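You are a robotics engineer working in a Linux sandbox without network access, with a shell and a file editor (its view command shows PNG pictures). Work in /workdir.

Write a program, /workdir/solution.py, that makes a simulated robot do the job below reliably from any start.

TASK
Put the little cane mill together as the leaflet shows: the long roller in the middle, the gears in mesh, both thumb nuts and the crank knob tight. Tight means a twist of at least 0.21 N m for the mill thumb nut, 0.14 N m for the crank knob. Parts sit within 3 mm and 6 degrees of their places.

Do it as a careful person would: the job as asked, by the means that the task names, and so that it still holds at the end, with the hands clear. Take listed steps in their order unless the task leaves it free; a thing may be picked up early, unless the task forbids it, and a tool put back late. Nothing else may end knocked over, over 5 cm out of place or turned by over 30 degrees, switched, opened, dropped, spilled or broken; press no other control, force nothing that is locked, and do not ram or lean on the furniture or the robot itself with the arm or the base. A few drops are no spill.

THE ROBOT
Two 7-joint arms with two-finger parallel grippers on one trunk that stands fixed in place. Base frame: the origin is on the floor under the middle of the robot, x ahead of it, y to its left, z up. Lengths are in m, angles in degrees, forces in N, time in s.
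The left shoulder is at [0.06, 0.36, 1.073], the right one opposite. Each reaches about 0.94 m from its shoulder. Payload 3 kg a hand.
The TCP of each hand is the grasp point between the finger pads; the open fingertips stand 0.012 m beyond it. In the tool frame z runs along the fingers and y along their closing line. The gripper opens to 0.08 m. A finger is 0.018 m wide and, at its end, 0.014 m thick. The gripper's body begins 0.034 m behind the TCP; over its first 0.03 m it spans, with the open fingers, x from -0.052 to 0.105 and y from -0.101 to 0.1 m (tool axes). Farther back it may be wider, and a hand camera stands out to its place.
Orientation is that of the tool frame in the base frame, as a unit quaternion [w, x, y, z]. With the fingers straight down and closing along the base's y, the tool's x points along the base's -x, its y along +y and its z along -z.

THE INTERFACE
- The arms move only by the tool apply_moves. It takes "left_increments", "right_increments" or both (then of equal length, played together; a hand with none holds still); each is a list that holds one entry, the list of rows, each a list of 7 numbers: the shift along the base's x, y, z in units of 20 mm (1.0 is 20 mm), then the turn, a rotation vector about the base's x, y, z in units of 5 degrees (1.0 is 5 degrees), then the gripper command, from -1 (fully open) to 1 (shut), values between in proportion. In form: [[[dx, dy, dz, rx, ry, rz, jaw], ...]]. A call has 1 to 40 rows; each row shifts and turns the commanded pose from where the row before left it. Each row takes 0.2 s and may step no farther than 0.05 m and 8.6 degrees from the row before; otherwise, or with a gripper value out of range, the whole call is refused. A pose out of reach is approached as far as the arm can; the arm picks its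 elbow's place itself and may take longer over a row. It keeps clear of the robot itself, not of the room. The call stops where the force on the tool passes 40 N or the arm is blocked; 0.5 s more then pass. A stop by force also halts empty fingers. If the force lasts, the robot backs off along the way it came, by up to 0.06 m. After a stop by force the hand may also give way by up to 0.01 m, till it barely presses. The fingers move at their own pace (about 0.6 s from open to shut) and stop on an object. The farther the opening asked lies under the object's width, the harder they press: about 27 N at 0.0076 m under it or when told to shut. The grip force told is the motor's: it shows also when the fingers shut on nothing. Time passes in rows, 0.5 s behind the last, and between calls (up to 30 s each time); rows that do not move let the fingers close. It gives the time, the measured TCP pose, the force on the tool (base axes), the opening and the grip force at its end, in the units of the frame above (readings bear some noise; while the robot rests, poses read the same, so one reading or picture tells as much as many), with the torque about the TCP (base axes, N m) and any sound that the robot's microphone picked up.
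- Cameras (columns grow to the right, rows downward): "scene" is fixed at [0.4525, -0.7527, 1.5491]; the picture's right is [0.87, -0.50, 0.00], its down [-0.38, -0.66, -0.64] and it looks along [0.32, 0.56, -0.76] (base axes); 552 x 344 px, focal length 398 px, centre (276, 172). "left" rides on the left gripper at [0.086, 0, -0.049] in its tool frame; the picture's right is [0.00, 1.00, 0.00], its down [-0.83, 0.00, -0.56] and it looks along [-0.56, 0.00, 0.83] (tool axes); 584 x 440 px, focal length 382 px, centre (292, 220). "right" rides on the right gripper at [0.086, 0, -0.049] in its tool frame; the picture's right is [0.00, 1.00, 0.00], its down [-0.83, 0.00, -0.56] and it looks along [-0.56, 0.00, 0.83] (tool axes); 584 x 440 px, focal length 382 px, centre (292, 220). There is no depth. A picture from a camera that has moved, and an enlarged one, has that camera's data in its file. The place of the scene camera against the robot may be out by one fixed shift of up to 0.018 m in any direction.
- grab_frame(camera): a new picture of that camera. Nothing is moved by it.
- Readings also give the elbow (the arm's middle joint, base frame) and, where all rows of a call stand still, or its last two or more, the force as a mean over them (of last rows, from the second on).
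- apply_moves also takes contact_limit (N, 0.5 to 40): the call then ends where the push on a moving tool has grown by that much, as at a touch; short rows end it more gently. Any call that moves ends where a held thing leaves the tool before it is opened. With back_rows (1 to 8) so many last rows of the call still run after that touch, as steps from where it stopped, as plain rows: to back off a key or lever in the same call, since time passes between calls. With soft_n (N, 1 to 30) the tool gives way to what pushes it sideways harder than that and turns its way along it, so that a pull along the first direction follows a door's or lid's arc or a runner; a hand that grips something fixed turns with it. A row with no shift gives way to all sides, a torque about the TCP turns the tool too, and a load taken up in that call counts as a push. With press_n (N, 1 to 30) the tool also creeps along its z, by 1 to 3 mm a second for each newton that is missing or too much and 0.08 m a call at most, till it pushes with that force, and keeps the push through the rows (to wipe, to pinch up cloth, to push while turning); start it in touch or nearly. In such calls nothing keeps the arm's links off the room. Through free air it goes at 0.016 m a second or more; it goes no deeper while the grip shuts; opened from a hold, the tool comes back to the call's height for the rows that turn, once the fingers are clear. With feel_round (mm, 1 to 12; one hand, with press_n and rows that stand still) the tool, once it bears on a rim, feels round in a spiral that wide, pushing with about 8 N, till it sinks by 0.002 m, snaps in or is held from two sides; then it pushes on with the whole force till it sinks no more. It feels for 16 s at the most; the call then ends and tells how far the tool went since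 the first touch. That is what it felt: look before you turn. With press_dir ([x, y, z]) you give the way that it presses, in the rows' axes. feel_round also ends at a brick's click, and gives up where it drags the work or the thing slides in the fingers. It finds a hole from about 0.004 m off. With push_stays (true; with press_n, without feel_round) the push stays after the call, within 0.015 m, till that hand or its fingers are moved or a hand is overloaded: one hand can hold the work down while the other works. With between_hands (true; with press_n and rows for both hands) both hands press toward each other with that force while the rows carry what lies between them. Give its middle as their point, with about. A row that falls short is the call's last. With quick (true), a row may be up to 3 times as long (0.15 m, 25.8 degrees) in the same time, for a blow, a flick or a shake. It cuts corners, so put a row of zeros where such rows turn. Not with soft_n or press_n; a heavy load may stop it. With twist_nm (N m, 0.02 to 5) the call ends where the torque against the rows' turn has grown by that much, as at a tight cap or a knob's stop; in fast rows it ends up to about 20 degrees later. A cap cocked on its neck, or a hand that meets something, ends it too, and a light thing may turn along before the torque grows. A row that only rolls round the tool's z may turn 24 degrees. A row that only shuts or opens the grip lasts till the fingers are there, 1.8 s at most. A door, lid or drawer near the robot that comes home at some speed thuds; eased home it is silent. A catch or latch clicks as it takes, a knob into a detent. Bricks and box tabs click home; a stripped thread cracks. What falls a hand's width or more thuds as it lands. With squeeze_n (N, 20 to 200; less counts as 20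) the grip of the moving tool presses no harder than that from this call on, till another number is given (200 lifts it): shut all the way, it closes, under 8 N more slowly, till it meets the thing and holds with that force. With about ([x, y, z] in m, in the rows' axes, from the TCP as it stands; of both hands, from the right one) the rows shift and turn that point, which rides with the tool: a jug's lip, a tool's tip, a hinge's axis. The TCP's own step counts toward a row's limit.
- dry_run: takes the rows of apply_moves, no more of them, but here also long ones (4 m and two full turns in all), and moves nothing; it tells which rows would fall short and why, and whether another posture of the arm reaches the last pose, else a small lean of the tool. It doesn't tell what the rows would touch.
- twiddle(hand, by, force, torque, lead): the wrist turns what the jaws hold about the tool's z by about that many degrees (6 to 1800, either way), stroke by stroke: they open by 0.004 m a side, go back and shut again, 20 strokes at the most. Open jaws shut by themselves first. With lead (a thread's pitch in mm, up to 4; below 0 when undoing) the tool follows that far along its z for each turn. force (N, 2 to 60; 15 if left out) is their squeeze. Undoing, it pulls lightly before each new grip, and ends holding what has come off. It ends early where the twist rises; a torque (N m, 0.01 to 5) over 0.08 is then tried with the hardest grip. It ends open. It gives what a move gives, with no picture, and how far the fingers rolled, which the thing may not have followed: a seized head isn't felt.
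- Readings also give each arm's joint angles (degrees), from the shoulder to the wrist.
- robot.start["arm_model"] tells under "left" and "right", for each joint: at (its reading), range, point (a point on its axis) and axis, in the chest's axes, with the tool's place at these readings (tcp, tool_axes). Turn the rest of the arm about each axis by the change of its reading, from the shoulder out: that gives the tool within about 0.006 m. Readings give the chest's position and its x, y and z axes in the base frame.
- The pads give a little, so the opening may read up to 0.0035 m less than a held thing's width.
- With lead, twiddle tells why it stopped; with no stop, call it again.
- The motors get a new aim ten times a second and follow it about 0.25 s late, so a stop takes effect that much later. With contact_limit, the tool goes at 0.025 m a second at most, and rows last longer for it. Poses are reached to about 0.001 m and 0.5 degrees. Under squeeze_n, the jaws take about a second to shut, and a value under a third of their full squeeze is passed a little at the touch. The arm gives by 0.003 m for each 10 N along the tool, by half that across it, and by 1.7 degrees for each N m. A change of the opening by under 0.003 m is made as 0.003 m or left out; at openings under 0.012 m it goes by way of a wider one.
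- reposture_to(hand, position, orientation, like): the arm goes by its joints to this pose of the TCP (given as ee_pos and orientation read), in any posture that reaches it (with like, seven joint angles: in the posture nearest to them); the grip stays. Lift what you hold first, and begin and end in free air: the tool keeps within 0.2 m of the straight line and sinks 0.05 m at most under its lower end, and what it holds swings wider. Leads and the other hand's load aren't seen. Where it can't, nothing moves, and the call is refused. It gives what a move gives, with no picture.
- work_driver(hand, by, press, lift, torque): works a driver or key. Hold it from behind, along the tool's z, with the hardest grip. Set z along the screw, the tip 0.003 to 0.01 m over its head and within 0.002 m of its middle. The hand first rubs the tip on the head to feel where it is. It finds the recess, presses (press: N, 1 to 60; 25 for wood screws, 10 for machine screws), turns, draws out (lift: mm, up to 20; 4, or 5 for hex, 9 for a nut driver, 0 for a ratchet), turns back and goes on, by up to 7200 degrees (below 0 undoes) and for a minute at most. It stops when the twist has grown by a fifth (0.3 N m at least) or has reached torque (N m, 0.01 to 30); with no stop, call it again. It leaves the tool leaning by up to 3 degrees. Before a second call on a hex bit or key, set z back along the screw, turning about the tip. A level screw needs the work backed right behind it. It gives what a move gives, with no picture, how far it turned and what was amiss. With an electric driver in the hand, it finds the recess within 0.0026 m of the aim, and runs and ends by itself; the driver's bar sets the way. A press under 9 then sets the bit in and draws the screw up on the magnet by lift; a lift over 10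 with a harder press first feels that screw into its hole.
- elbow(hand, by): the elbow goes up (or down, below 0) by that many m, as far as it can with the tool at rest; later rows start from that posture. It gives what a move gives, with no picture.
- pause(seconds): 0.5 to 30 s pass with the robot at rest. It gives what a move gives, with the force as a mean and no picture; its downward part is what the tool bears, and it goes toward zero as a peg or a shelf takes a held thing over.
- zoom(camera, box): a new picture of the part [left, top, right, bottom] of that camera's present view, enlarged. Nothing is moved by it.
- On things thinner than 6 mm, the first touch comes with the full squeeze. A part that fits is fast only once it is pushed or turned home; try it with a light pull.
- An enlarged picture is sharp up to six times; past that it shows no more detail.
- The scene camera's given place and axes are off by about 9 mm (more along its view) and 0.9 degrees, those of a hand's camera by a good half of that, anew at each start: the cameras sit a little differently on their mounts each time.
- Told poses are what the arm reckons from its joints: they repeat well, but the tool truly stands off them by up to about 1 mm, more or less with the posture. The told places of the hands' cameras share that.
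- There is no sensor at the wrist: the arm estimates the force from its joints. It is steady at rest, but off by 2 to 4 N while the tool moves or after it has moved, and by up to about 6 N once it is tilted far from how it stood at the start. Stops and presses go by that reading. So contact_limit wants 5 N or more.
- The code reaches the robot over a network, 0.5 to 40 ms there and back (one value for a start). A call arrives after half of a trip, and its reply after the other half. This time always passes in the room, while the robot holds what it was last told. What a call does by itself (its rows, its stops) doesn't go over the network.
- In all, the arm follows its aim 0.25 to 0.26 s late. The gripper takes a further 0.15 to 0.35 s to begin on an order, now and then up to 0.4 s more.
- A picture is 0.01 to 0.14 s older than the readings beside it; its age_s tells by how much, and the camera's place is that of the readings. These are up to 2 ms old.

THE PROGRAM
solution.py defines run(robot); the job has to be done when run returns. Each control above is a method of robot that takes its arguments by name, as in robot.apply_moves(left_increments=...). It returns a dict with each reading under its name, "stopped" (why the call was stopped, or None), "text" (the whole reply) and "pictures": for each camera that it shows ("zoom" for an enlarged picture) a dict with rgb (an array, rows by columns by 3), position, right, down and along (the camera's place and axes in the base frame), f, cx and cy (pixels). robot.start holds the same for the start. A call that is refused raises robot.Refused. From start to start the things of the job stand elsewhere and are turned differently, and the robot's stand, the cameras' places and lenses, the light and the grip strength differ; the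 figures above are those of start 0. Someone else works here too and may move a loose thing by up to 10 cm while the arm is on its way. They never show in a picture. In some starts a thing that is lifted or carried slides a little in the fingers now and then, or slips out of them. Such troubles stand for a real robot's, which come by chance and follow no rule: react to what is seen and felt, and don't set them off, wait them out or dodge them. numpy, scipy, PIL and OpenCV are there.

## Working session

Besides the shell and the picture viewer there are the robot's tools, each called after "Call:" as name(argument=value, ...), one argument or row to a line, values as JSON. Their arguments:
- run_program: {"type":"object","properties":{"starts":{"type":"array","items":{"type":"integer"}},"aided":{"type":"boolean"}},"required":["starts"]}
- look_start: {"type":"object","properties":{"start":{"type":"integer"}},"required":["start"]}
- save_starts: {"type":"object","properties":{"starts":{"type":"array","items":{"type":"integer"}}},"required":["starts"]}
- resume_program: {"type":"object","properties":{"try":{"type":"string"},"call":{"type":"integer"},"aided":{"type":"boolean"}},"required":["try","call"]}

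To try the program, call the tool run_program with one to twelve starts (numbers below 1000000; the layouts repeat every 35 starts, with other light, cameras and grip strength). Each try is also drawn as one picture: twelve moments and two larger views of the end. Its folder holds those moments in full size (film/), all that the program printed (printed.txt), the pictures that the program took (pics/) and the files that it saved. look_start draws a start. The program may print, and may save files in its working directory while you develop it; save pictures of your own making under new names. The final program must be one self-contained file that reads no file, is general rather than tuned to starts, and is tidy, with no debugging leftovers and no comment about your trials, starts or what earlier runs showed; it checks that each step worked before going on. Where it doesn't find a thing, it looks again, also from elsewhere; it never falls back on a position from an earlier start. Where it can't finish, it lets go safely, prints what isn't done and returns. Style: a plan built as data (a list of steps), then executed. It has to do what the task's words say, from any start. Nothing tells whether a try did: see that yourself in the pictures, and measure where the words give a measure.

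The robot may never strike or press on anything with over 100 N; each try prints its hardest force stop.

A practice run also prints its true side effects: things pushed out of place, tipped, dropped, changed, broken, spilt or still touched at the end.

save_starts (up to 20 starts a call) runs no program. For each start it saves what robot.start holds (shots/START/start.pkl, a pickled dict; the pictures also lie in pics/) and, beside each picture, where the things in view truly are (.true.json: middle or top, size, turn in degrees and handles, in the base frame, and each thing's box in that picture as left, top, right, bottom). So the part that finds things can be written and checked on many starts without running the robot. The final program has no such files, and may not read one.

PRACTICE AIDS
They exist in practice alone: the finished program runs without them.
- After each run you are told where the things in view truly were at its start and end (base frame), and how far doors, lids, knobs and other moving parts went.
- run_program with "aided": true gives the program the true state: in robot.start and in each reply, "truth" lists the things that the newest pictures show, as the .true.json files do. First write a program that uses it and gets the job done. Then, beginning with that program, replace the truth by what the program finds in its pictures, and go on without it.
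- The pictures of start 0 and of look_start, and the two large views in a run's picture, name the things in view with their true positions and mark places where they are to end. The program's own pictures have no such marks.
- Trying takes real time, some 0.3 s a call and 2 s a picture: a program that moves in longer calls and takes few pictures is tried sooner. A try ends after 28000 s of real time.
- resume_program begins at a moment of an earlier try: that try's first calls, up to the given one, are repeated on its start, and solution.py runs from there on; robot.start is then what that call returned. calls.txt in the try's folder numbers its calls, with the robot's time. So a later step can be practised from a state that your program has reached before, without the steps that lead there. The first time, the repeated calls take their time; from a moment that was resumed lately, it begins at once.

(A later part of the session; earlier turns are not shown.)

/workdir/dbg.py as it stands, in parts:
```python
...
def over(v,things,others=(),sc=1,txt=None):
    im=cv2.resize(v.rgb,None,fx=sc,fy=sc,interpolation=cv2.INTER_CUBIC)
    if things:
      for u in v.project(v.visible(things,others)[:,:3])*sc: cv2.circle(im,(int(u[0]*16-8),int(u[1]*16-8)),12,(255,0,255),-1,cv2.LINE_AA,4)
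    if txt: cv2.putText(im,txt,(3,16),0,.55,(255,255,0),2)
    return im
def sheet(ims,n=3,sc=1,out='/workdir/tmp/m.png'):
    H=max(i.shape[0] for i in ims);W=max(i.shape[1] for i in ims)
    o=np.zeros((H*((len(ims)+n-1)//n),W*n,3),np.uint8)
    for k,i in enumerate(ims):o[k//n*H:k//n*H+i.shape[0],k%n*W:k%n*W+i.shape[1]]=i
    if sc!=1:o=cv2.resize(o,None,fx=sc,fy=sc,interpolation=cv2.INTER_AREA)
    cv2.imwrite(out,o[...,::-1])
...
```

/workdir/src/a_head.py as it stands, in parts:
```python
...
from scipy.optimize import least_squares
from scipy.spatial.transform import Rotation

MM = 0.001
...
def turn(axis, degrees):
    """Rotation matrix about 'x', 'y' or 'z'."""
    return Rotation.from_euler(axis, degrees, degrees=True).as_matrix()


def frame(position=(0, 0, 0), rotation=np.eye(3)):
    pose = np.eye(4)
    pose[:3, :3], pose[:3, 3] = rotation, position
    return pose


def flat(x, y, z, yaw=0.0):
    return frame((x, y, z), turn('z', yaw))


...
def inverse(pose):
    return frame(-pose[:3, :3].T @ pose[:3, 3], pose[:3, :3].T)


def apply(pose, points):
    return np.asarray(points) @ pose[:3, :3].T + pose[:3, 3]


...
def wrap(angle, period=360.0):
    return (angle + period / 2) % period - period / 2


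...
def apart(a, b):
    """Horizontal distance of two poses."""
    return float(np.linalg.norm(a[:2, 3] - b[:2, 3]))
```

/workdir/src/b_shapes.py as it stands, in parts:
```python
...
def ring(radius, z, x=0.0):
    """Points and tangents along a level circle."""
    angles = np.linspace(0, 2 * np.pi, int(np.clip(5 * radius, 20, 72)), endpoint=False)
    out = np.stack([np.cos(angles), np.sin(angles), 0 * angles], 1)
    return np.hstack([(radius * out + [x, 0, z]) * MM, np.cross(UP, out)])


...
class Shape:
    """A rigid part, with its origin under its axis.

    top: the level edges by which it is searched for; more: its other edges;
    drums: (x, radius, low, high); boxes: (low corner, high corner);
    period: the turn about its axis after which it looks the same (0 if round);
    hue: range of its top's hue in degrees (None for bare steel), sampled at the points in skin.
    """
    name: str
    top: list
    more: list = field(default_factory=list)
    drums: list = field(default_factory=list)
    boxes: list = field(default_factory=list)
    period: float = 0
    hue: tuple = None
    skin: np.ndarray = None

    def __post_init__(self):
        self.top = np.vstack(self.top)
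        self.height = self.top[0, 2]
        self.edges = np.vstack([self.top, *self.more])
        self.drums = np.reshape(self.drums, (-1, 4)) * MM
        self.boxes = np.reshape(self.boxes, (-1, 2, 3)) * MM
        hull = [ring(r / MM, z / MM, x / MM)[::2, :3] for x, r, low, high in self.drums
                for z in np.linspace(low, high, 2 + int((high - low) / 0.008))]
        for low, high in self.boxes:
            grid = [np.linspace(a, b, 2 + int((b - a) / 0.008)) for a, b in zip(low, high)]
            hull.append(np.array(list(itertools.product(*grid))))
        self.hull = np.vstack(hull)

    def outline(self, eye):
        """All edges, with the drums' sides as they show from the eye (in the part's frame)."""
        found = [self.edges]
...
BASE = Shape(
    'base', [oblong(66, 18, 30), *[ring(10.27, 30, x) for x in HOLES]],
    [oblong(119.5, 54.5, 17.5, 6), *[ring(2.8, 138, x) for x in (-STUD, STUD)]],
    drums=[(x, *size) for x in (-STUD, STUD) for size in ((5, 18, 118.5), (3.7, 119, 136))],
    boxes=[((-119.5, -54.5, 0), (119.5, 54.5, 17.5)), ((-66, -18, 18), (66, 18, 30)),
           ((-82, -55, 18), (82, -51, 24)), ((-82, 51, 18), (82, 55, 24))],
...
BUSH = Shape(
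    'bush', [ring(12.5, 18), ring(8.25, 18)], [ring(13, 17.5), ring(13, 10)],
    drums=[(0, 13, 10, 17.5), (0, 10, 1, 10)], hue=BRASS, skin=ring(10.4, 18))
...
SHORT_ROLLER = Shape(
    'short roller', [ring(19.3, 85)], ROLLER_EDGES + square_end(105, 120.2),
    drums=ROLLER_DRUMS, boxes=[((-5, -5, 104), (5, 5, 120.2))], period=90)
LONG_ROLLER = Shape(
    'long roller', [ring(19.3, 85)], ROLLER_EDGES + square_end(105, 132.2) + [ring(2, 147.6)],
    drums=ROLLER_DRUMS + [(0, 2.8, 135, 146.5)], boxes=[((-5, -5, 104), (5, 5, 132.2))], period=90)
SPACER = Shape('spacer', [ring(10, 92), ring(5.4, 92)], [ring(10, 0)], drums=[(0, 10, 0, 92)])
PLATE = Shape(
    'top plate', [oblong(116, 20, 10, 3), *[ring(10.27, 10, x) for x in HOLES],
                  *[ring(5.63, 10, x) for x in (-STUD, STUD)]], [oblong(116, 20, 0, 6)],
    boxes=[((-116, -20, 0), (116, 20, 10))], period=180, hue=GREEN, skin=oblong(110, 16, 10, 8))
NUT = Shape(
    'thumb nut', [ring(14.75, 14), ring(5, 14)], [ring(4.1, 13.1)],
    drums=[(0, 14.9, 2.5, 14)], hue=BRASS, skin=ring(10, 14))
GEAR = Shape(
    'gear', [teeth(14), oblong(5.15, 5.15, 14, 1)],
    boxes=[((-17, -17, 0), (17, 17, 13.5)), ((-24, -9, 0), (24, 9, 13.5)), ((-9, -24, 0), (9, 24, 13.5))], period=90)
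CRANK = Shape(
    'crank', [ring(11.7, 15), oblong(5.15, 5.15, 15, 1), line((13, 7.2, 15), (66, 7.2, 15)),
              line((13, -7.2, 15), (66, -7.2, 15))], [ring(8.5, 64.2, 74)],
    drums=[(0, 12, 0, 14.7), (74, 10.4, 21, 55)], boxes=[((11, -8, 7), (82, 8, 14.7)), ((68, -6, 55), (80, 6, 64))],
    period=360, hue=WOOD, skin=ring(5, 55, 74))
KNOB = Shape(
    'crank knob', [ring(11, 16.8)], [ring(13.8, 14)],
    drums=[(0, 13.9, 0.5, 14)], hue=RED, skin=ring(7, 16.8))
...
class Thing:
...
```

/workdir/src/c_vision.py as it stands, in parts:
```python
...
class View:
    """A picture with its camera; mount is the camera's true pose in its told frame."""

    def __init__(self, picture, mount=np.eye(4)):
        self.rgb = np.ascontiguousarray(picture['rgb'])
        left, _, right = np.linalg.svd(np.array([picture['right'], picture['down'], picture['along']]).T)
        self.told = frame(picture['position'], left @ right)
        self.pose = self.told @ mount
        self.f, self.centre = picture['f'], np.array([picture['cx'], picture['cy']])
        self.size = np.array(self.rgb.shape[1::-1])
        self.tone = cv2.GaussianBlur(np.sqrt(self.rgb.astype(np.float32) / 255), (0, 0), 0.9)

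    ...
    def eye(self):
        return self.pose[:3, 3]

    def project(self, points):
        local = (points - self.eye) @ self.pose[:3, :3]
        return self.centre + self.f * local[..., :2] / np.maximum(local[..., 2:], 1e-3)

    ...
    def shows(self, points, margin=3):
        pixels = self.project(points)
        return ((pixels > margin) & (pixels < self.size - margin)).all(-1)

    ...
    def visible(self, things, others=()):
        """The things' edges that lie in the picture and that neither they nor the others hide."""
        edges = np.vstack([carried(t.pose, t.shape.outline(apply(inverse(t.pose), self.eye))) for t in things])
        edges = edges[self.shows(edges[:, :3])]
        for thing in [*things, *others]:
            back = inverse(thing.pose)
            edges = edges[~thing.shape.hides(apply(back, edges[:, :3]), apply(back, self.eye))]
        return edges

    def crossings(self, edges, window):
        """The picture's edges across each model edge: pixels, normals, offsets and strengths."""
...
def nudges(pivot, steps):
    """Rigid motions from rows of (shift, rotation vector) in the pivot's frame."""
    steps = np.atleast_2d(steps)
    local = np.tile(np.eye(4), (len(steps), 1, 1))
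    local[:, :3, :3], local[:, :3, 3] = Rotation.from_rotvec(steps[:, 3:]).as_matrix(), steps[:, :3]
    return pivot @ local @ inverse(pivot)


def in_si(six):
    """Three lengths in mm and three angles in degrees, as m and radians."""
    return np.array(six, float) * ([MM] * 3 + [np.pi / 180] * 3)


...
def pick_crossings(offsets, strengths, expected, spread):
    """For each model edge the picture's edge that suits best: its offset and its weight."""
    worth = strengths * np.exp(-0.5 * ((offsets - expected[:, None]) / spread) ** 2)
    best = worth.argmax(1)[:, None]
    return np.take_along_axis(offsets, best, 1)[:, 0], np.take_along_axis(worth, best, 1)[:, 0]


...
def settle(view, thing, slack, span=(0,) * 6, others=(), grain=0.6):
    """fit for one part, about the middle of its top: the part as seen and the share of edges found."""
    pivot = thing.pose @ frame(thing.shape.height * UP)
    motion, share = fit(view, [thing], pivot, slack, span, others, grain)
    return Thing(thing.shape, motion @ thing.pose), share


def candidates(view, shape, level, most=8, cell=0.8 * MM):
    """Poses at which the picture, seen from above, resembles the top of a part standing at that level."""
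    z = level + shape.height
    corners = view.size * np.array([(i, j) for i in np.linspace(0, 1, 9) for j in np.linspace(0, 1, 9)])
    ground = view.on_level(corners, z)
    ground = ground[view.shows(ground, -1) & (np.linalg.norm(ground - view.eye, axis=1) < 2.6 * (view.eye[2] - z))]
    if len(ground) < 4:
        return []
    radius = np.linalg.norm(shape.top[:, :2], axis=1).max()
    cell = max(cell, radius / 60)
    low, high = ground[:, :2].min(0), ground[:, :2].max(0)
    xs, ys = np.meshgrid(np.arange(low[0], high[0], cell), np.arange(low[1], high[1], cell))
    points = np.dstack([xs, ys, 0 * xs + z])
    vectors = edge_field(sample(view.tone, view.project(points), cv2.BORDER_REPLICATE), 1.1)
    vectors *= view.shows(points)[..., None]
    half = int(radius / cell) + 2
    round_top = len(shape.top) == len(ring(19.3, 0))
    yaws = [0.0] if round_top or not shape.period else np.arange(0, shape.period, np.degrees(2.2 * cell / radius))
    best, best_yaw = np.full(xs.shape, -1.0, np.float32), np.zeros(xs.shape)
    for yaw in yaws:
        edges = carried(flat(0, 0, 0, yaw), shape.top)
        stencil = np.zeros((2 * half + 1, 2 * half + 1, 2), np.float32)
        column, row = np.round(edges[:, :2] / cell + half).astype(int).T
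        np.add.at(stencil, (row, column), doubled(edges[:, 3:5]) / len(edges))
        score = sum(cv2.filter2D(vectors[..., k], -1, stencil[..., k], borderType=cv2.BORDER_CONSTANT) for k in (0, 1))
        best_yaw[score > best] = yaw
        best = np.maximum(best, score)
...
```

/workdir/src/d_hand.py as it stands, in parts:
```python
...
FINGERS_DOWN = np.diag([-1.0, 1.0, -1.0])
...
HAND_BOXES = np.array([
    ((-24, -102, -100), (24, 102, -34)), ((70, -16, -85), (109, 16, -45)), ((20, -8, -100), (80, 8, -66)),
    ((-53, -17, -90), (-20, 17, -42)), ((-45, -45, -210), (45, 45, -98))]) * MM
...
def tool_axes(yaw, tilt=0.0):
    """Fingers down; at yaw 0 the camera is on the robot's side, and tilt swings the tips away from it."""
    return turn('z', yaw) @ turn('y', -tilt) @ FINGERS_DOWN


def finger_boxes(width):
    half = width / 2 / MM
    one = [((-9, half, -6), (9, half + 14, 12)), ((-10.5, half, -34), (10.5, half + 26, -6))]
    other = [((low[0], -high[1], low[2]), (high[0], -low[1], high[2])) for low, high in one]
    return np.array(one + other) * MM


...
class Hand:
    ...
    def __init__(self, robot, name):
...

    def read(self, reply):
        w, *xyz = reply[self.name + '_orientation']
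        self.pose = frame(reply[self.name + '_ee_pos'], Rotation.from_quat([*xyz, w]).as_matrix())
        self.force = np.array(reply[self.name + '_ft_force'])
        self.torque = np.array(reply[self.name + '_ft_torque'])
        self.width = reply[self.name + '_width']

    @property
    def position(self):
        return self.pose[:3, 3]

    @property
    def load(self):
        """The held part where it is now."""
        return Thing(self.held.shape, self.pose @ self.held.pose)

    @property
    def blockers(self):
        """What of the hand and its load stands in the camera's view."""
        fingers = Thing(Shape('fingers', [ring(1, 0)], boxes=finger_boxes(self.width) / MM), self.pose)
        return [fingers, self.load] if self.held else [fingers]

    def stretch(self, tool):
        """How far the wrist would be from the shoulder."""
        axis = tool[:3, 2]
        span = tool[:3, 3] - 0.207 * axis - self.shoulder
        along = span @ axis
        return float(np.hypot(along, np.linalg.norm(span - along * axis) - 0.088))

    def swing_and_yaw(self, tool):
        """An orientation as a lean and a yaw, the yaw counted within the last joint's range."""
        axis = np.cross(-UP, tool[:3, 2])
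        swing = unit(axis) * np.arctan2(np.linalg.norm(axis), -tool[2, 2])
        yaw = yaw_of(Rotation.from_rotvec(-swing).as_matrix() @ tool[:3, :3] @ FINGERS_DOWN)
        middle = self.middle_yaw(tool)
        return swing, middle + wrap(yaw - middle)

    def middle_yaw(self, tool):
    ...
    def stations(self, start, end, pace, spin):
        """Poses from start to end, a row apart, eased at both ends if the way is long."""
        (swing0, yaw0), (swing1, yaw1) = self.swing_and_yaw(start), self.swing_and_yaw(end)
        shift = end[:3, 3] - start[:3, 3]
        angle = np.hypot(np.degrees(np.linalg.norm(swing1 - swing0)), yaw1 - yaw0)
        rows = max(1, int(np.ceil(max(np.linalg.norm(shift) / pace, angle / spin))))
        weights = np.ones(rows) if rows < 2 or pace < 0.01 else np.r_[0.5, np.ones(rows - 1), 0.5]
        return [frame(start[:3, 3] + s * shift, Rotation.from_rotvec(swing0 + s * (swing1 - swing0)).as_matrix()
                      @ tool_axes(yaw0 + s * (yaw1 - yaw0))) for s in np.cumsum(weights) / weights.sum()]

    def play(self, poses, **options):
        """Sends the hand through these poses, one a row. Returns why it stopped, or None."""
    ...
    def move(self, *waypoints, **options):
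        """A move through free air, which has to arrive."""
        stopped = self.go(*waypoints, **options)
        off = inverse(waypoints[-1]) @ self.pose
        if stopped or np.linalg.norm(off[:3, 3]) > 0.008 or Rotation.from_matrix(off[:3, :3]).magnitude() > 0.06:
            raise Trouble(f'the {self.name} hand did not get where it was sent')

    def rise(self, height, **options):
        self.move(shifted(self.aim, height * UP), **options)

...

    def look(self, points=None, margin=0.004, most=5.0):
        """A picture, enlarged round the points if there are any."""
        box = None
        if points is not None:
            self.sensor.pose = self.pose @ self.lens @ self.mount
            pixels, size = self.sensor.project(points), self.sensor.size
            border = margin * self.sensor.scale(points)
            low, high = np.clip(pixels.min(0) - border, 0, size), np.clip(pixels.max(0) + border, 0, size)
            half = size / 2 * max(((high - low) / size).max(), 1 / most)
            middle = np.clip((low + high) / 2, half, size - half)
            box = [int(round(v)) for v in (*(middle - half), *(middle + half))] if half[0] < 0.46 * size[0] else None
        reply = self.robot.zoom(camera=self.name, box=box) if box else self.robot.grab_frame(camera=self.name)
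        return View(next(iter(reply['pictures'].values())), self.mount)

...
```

View /workdir/tmp/m.png

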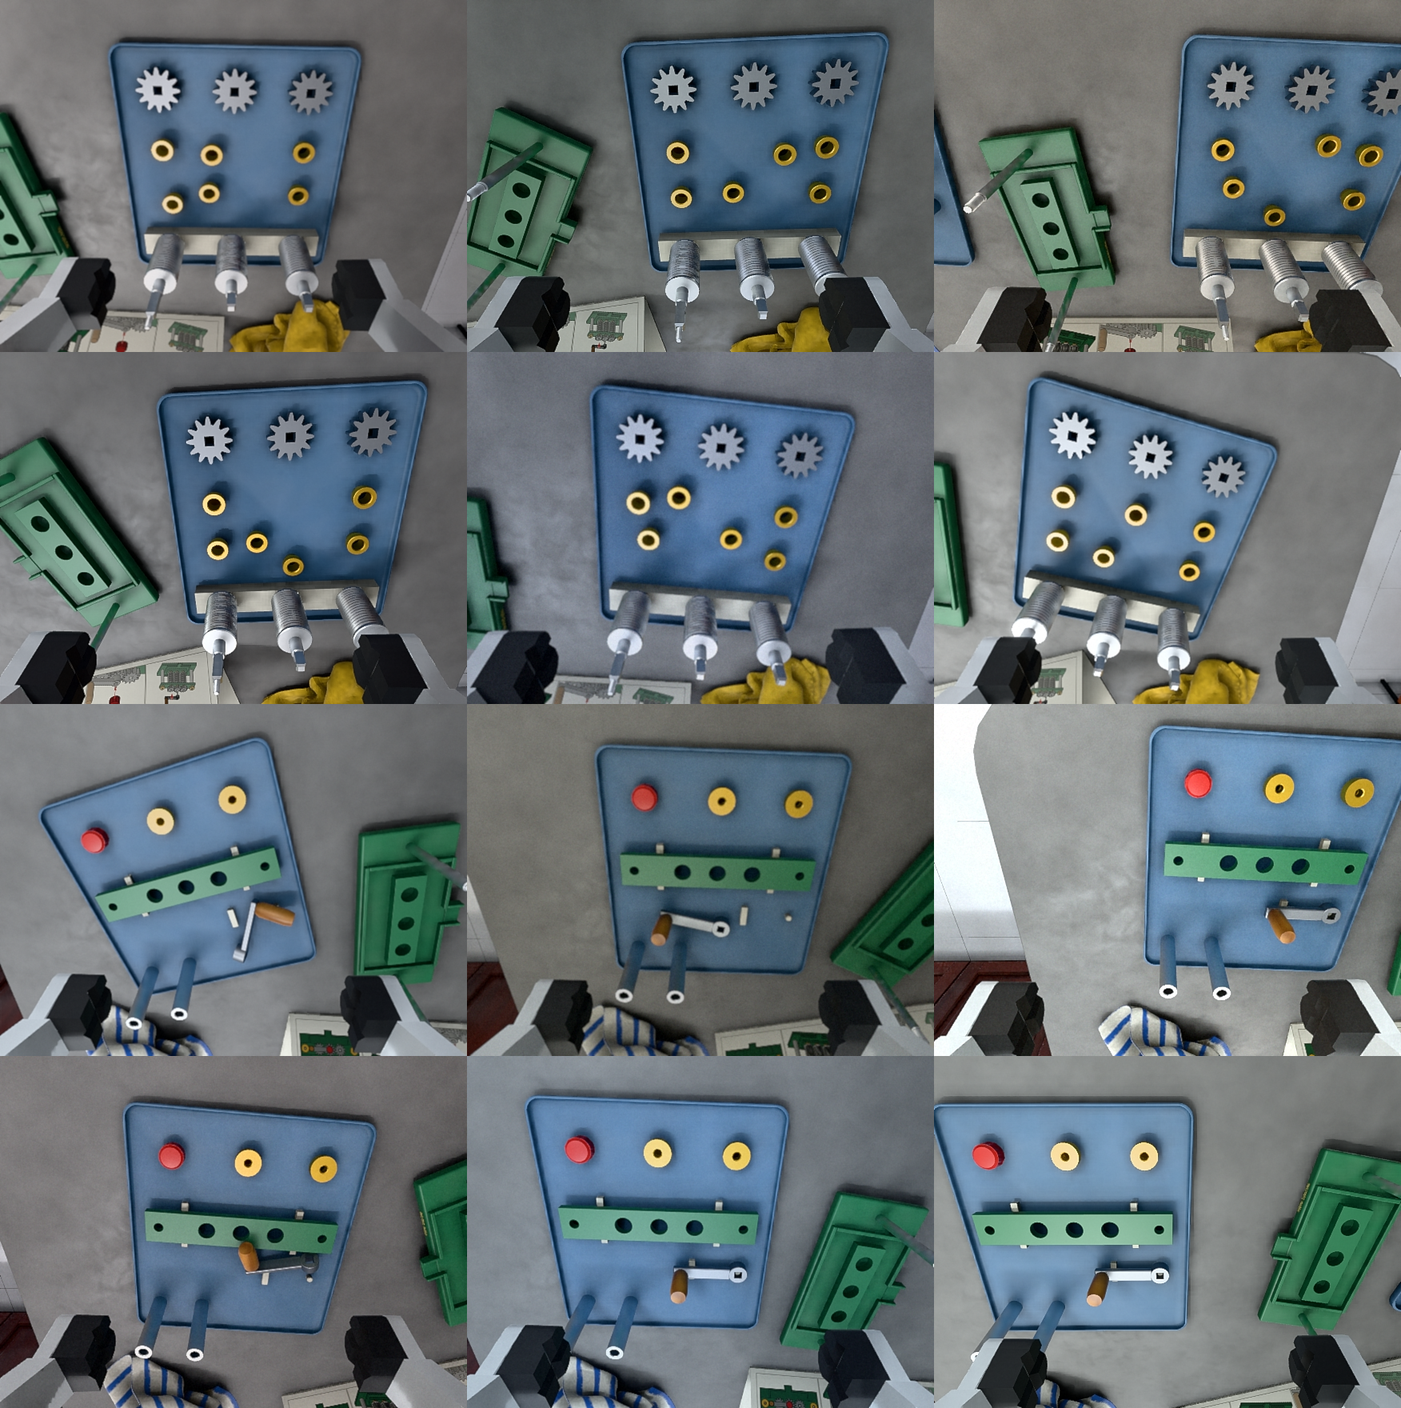

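```bash
cd /workdir && python3 - <<'EOF'
import re
s=open('src/d_hand.py').read()
s=s.replace('''        """An orientation as a lean and a yaw, the yaw counted within the last joint's range."""''','''        """An orientation as a lean and then a yaw, the yaw counted within the last joint's range."""''')
s=s.replace("        return swing, middle + wrap(yaw - middle)\n","        return turn('z', -yaw) @ swing, middle + wrap(yaw - middle)\n")
s=s.replace('''        return [frame(start[:3, 3] + s * shift, Rotation.from_rotvec(swing0 + s * (swing1 - swing0)).as_matrix()
                      @ tool_axes(yaw0 + s * (yaw1 - yaw0))) for s in np.cumsum(weights) / weights.sum()]
''','''        return [frame(start[:3, 3] + s * shift, turn('z', yaw0 + s * (yaw1 - yaw0))
                      @ Rotation.from_rotvec(swing0 + s * (swing1 - swing0)).as_matrix() @ FINGERS_DOWN)
                for s in np.cumsum(weights) / weights.sum()]
''')
s=s.replace('''    def stretch(self, tool):''','''    @property
    def bulk(self):
        """Points all over the hand and its load, in the tool's frame."""
        own = Shape('hand', [ring(1, 0)], boxes=np.vstack([HAND_BOXES[:-1], finger_boxes(self.width)]) / MM).hull
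        return np.vstack([own, self.held.hull]) if self.held else own

    def stretch(self, tool):''')
s=s.replace('''    def rise(self, height''','''    def home_in(self, goal, **options):
        """Moves to the goal and takes out what the arm sags or lags."""
        self.move(goal, **options)
        for _ in range(2):
            if np.linalg.norm(goal[:2, 3] - self.position[:2]) > 0.25 * MM:
                self.play([goal @ inverse(self.pose) @ self.aim])

    def rise(self, height''')
s=s.replace('''            self.sensor.pose = self.pose @ self.lens @ self.mount
            pixels, size = self.sensor.project(points), self.sensor.size
''','''            pixels, size = self.camera_at(self.pose).project(points), self.sensor.size
''')
s=s.replace('''    def look(self, points''','''    def camera_at(self, tool):
        self.sensor.pose = tool @ self.lens @ self.mount
        return self.sensor

    def look(self, points''')
open('src/d_hand.py','w').write(s)

s=open('src/b_shapes.py').read()
s=s.replace('''        self.hull = np.vstack(hull)
''','''        self.hull = np.vstack(hull)
        self.radius = np.linalg.norm(self.top[:, :2], axis=1).max()
        self.round_top = np.abs((self.top[:, :3] * self.top[:, 3:]).sum(1)).max() < 1e-6
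''')
s+='''
    @property
    def top(self):
        return apply(self.pose, self.shape.top[:, :3])
'''
open('src/b_shapes.py','w').write(s)

s=open('src/c_vision.py').read()
s=s.replace('''    radius = np.linalg.norm(shape.top[:, :2], axis=1).max()
    cell = max(cell, radius / 60)
''','''    cell = max(cell, shape.radius / 60)
''')
s=s.replace('''    half = int(radius / cell) + 2
    round_top = len(shape.top) == len(ring(19.3, 0))
    yaws = [0.0] if round_top or not shape.period else np.arange(0, shape.period, np.degrees(2.2 * cell / radius))
''','''    half = int(shape.radius / cell) + 2
    yaws = [0.0] if shape.round_top else np.arange(0, shape.period, np.degrees(2.2 * cell / shape.radius))
''')
s+='''

def recognise(view, shape, level, others=()):
    """The upright parts of this shape in the picture, each with the share of its edges that shows."""
    found = []
    for thing, _ in candidates(view, shape, level):
        search = shape.period / 2 if shape.round_top else 0
        thing, share = settle(view, thing, (3, 3, 3, 0, 0, 10), (2, 2, 0, 0, 0, search), others)
        if share > shape.convincing and view.shows(thing.top).mean() > 0.7:
            found.append((thing, share))
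    return found


def overlap(one, other):
    """Whether two parts would take up the same room."""
    return cKDTree(one.hull).query(other.hull, distance_upper_bound=0.004)[0].min() < 0.004 and \\
        apart(one.pose, other.pose) < 0.8 * max(one.shape.radius, other.shape.radius) + 0.004


def adjust_mount(views, things):
    """The camera's mount and the parts' poses that suit all these pictures best."""
    sightings = []
    for view, (index, thing) in itertools.product(views, enumerate(things)):
        if view.shows(thing.top).mean() > 0.8:
            seen, share = settle(view, thing, (6, 6, 4, 1, 1, 2), (11, 11, 0, 0, 0, 0), view.blockers)
            if share > 0.6:
                edges = view.visible([seen], view.blockers)
                pixels, normals, offsets, strengths = view.crossings(edges, 2)
                offset, weight = pick_crossings(offsets, strengths, np.zeros(len(edges)), 1.0)
                sightings.append((view, index, apply(inverse(seen.pose), edges[:, :3]),
                                  pixels + offset[:, None] * normals, normals * np.sqrt(weight)[:, None]))

    def unpack(values):
        mount = nudges(np.eye(4), values[:6] * in_si((5, 5, 5, 0.6, 0.6, 0.6)))[0]
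        return mount, [Thing(t.shape, t.pose @ flat(*own[:3] * 0.01, own[3] * 3))
                       for t, own in zip(things, values[6:].reshape(-1, 4))]

    def misfit(values):
        mount, moved = unpack(values)
        errors = [values]
        for view, index, points, pixels, normals in sightings:
            view.pose = view.told @ mount
            errors.append(((view.project(apply(moved[index].pose, points)) - pixels) * normals).sum(1))
        return np.concatenate(errors)

    values = least_squares(misfit, np.zeros(6 + 4 * len(things)), loss='soft_l1', f_scale=0.7, ftol=1e-4).x
    error = float(np.median(np.abs(misfit(values))))
    return *unpack(values), error
'''
s=s.replace('''    def __init__(self, picture, mount=np.eye(4)):
        self.rgb = np.ascontiguousarray(picture['rgb'])
''','''    def __init__(self, picture, mount=np.eye(4), blockers=()):
        self.rgb, self.blockers = np.ascontiguousarray(picture['rgb']), blockers
''')
s=s.replace('''"""A picture with its camera; mount is the camera's true pose in its told frame."""''','''"""A picture with its camera; mount is the camera's true pose in its told frame, blockers stand in its way."""''')
s=s.replace("for thing in [*things, *others]:","for thing in [*things, *others, *self.blockers]:")
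s=s.replace(", (11, 11, 0, 0, 0, 0), view.blockers)",", (11, 11, 0, 0, 0, 0))").replace("view.visible([seen], view.blockers)","view.visible([seen])")
open('src/c_vision.py','w').write(s)

s=open('src/b_shapes.py').read()
s=s.replace('''    skin: np.ndarray = None
''','''    skin: np.ndarray = None
    convincing: float = 0.6
''')
s=s.replace('''sampled at the points in skin.
''','''sampled at the points in skin;
    convincing: the share of its edges that a picture has to show.
''')
s=s.replace("boxes=[((-5, -5, 104), (5, 5, 120.2))], period=90)","boxes=[((-5, -5, 104), (5, 5, 120.2))], period=90, convincing=0.5)")
s=s.replace("boxes=[((-5, -5, 104), (5, 5, 132.2))], period=90)","boxes=[((-5, -5, 104), (5, 5, 132.2))], period=90,\n    convincing=0.5)")
open('src/b_shapes.py','w').write(s)
s=open('src/a_head.py').read()
s=s.replace("from scipy.spatial.transform","from scipy.spatial import cKDTree\nfrom scipy.spatial.transform")
open('src/a_head.py','w').write(s)
s=open('src/d_hand.py').read()
s=s.replace("return View(next(iter(reply['pictures'].values())), self.mount)","return View(next(iter(reply['pictures'].values())), self.mount, self.blockers)")
s=s.replace('''        """What of the hand and its load stands in the camera's view."""
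        fingers = Thing(Shape('fingers', [ring(1, 0)], boxes=finger_boxes(self.width) / MM), self.pose)
        return [fingers, self.load] if self.held else [fingers]
''','''        return [Thing(Shape('fingers', [ring(1, 0)], boxes=finger_boxes(self.width) / MM), self.pose)]
''')
open('src/d_hand.py','w').write(s)
EOF
cat >> dbg.py <<'EOF'
import json
from PIL import Image
def pic(path,mount=np.eye(4)):
    j=json.load(open(path.replace('.png','.json')));j['rgb']=np.array(Image.open(path).convert('RGB'));return j
EOF
cat runs/010_start2/pics/002_left.json; echo; cat > t1.py <<'EOF'
exec(open('dbg.py').read())
ims=[]
for s in (2,4,6,11,14,17):
  for f,shapes in (('002_left',[(BUSH,0),(GEAR,0),(SHORT_ROLLER,2),(LONG_ROLLER,2),(BASE,-4)]),('010_right',[(NUT,0),(KNOB,0),(PLATE,8),(SPACER,0),(CRANK,0),(BASE,-4)])):
    v=View(pic(f'runs/010_start{s}/pics/{f}.png'))
    T=[];t0=time.time();txt=''
    for sh,l in shapes:
        r=recognise(v,sh,.734+l*MM);T+=[t for t,_ in r];txt+=f' {sh.name}:'+','.join('%.2f'%x for _,x in r)
    print(s,txt,round(time.time()-t0,1));ims.append(over(v,T))
sheet(ims,4,.7)
EOF
python3 t1.py
```

```text
{"position": [0.5821, 0.1886, 1.0807], "right": [0.0007, 1.0, 0.0041], "down": [0.8966, -0.0024, 0.4429], "along": [0.4429, 0.0033, -0.8966], "f": 382.3, "cx": 292.0, "cy": 220.0, "age_s": 0.055}
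2  bush:0.68,0.67,0.68,0.69,0.67,0.72 gear:0.85,0.78,0.77 short roller:0.80,0.66,0.61 long roller:0.59,0.65,0.57 base: 5.7
2  thumb nut:0.77,0.77,0.64 crank knob:0.83 top plate:0.91,0.62 spacer:0.88,0.83 crank: base:0.77 9.4
4  bush:0.82,0.83,0.81,0.81,0.81,0.81 gear:0.88,0.89,0.89 short roller:0.78,0.71 long roller:0.60,0.82 base:0.89 5.7
4  thumb nut:0.81,0.77 crank knob:0.89 top plate:0.81 spacer:0.90,0.82 crank: base: 8.7
6  bush:0.79,0.79,0.74,0.74,0.79,0.70 gear:1.00,1.00 short roller:0.71,0.80,0.50 long roller:0.80,0.65 base:0.92 5.6
6  thumb nut:0.90,0.91 crank knob:0.89 top plate:0.99,0.66,0.66 spacer:0.96,0.98 crank:0.88 base: 8.8
11  bush:0.76,0.80,0.80,0.76,0.75,0.78 gear:0.99,0.99,0.98 short roller:0.82,0.71 long roller:0.70,0.79 base:0.86 5.6
11  thumb nut:0.85,0.82,0.60 crank knob:0.97 top plate:0.97,0.61,0.62 spacer:0.98,0.95 crank: base: 8.6
14  bush:0.65,0.61,0.61 gear:0.86,0.76,0.73 short roller:0.67,0.73,0.78 long roller:0.76,0.62,0.60 base: 5.1
14  thumb nut:0.82,0.90 crank knob:0.87 top plate:1.00,0.63,0.64 spacer:0.94 crank:0.86 base:0.84 9.2
17  bush:0.67,0.70,0.71,0.72,0.70,0.65 gear:0.86,0.91,0.89 short roller:0.72,0.69,0.56 long roller:0.59,0.64 base: 5.9
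17  thumb nut:0.91,0.93 crank knob:0.87 top plate:0.98,0.61,0.65 spacer: crank:0.93 base:0.77 7.6
```

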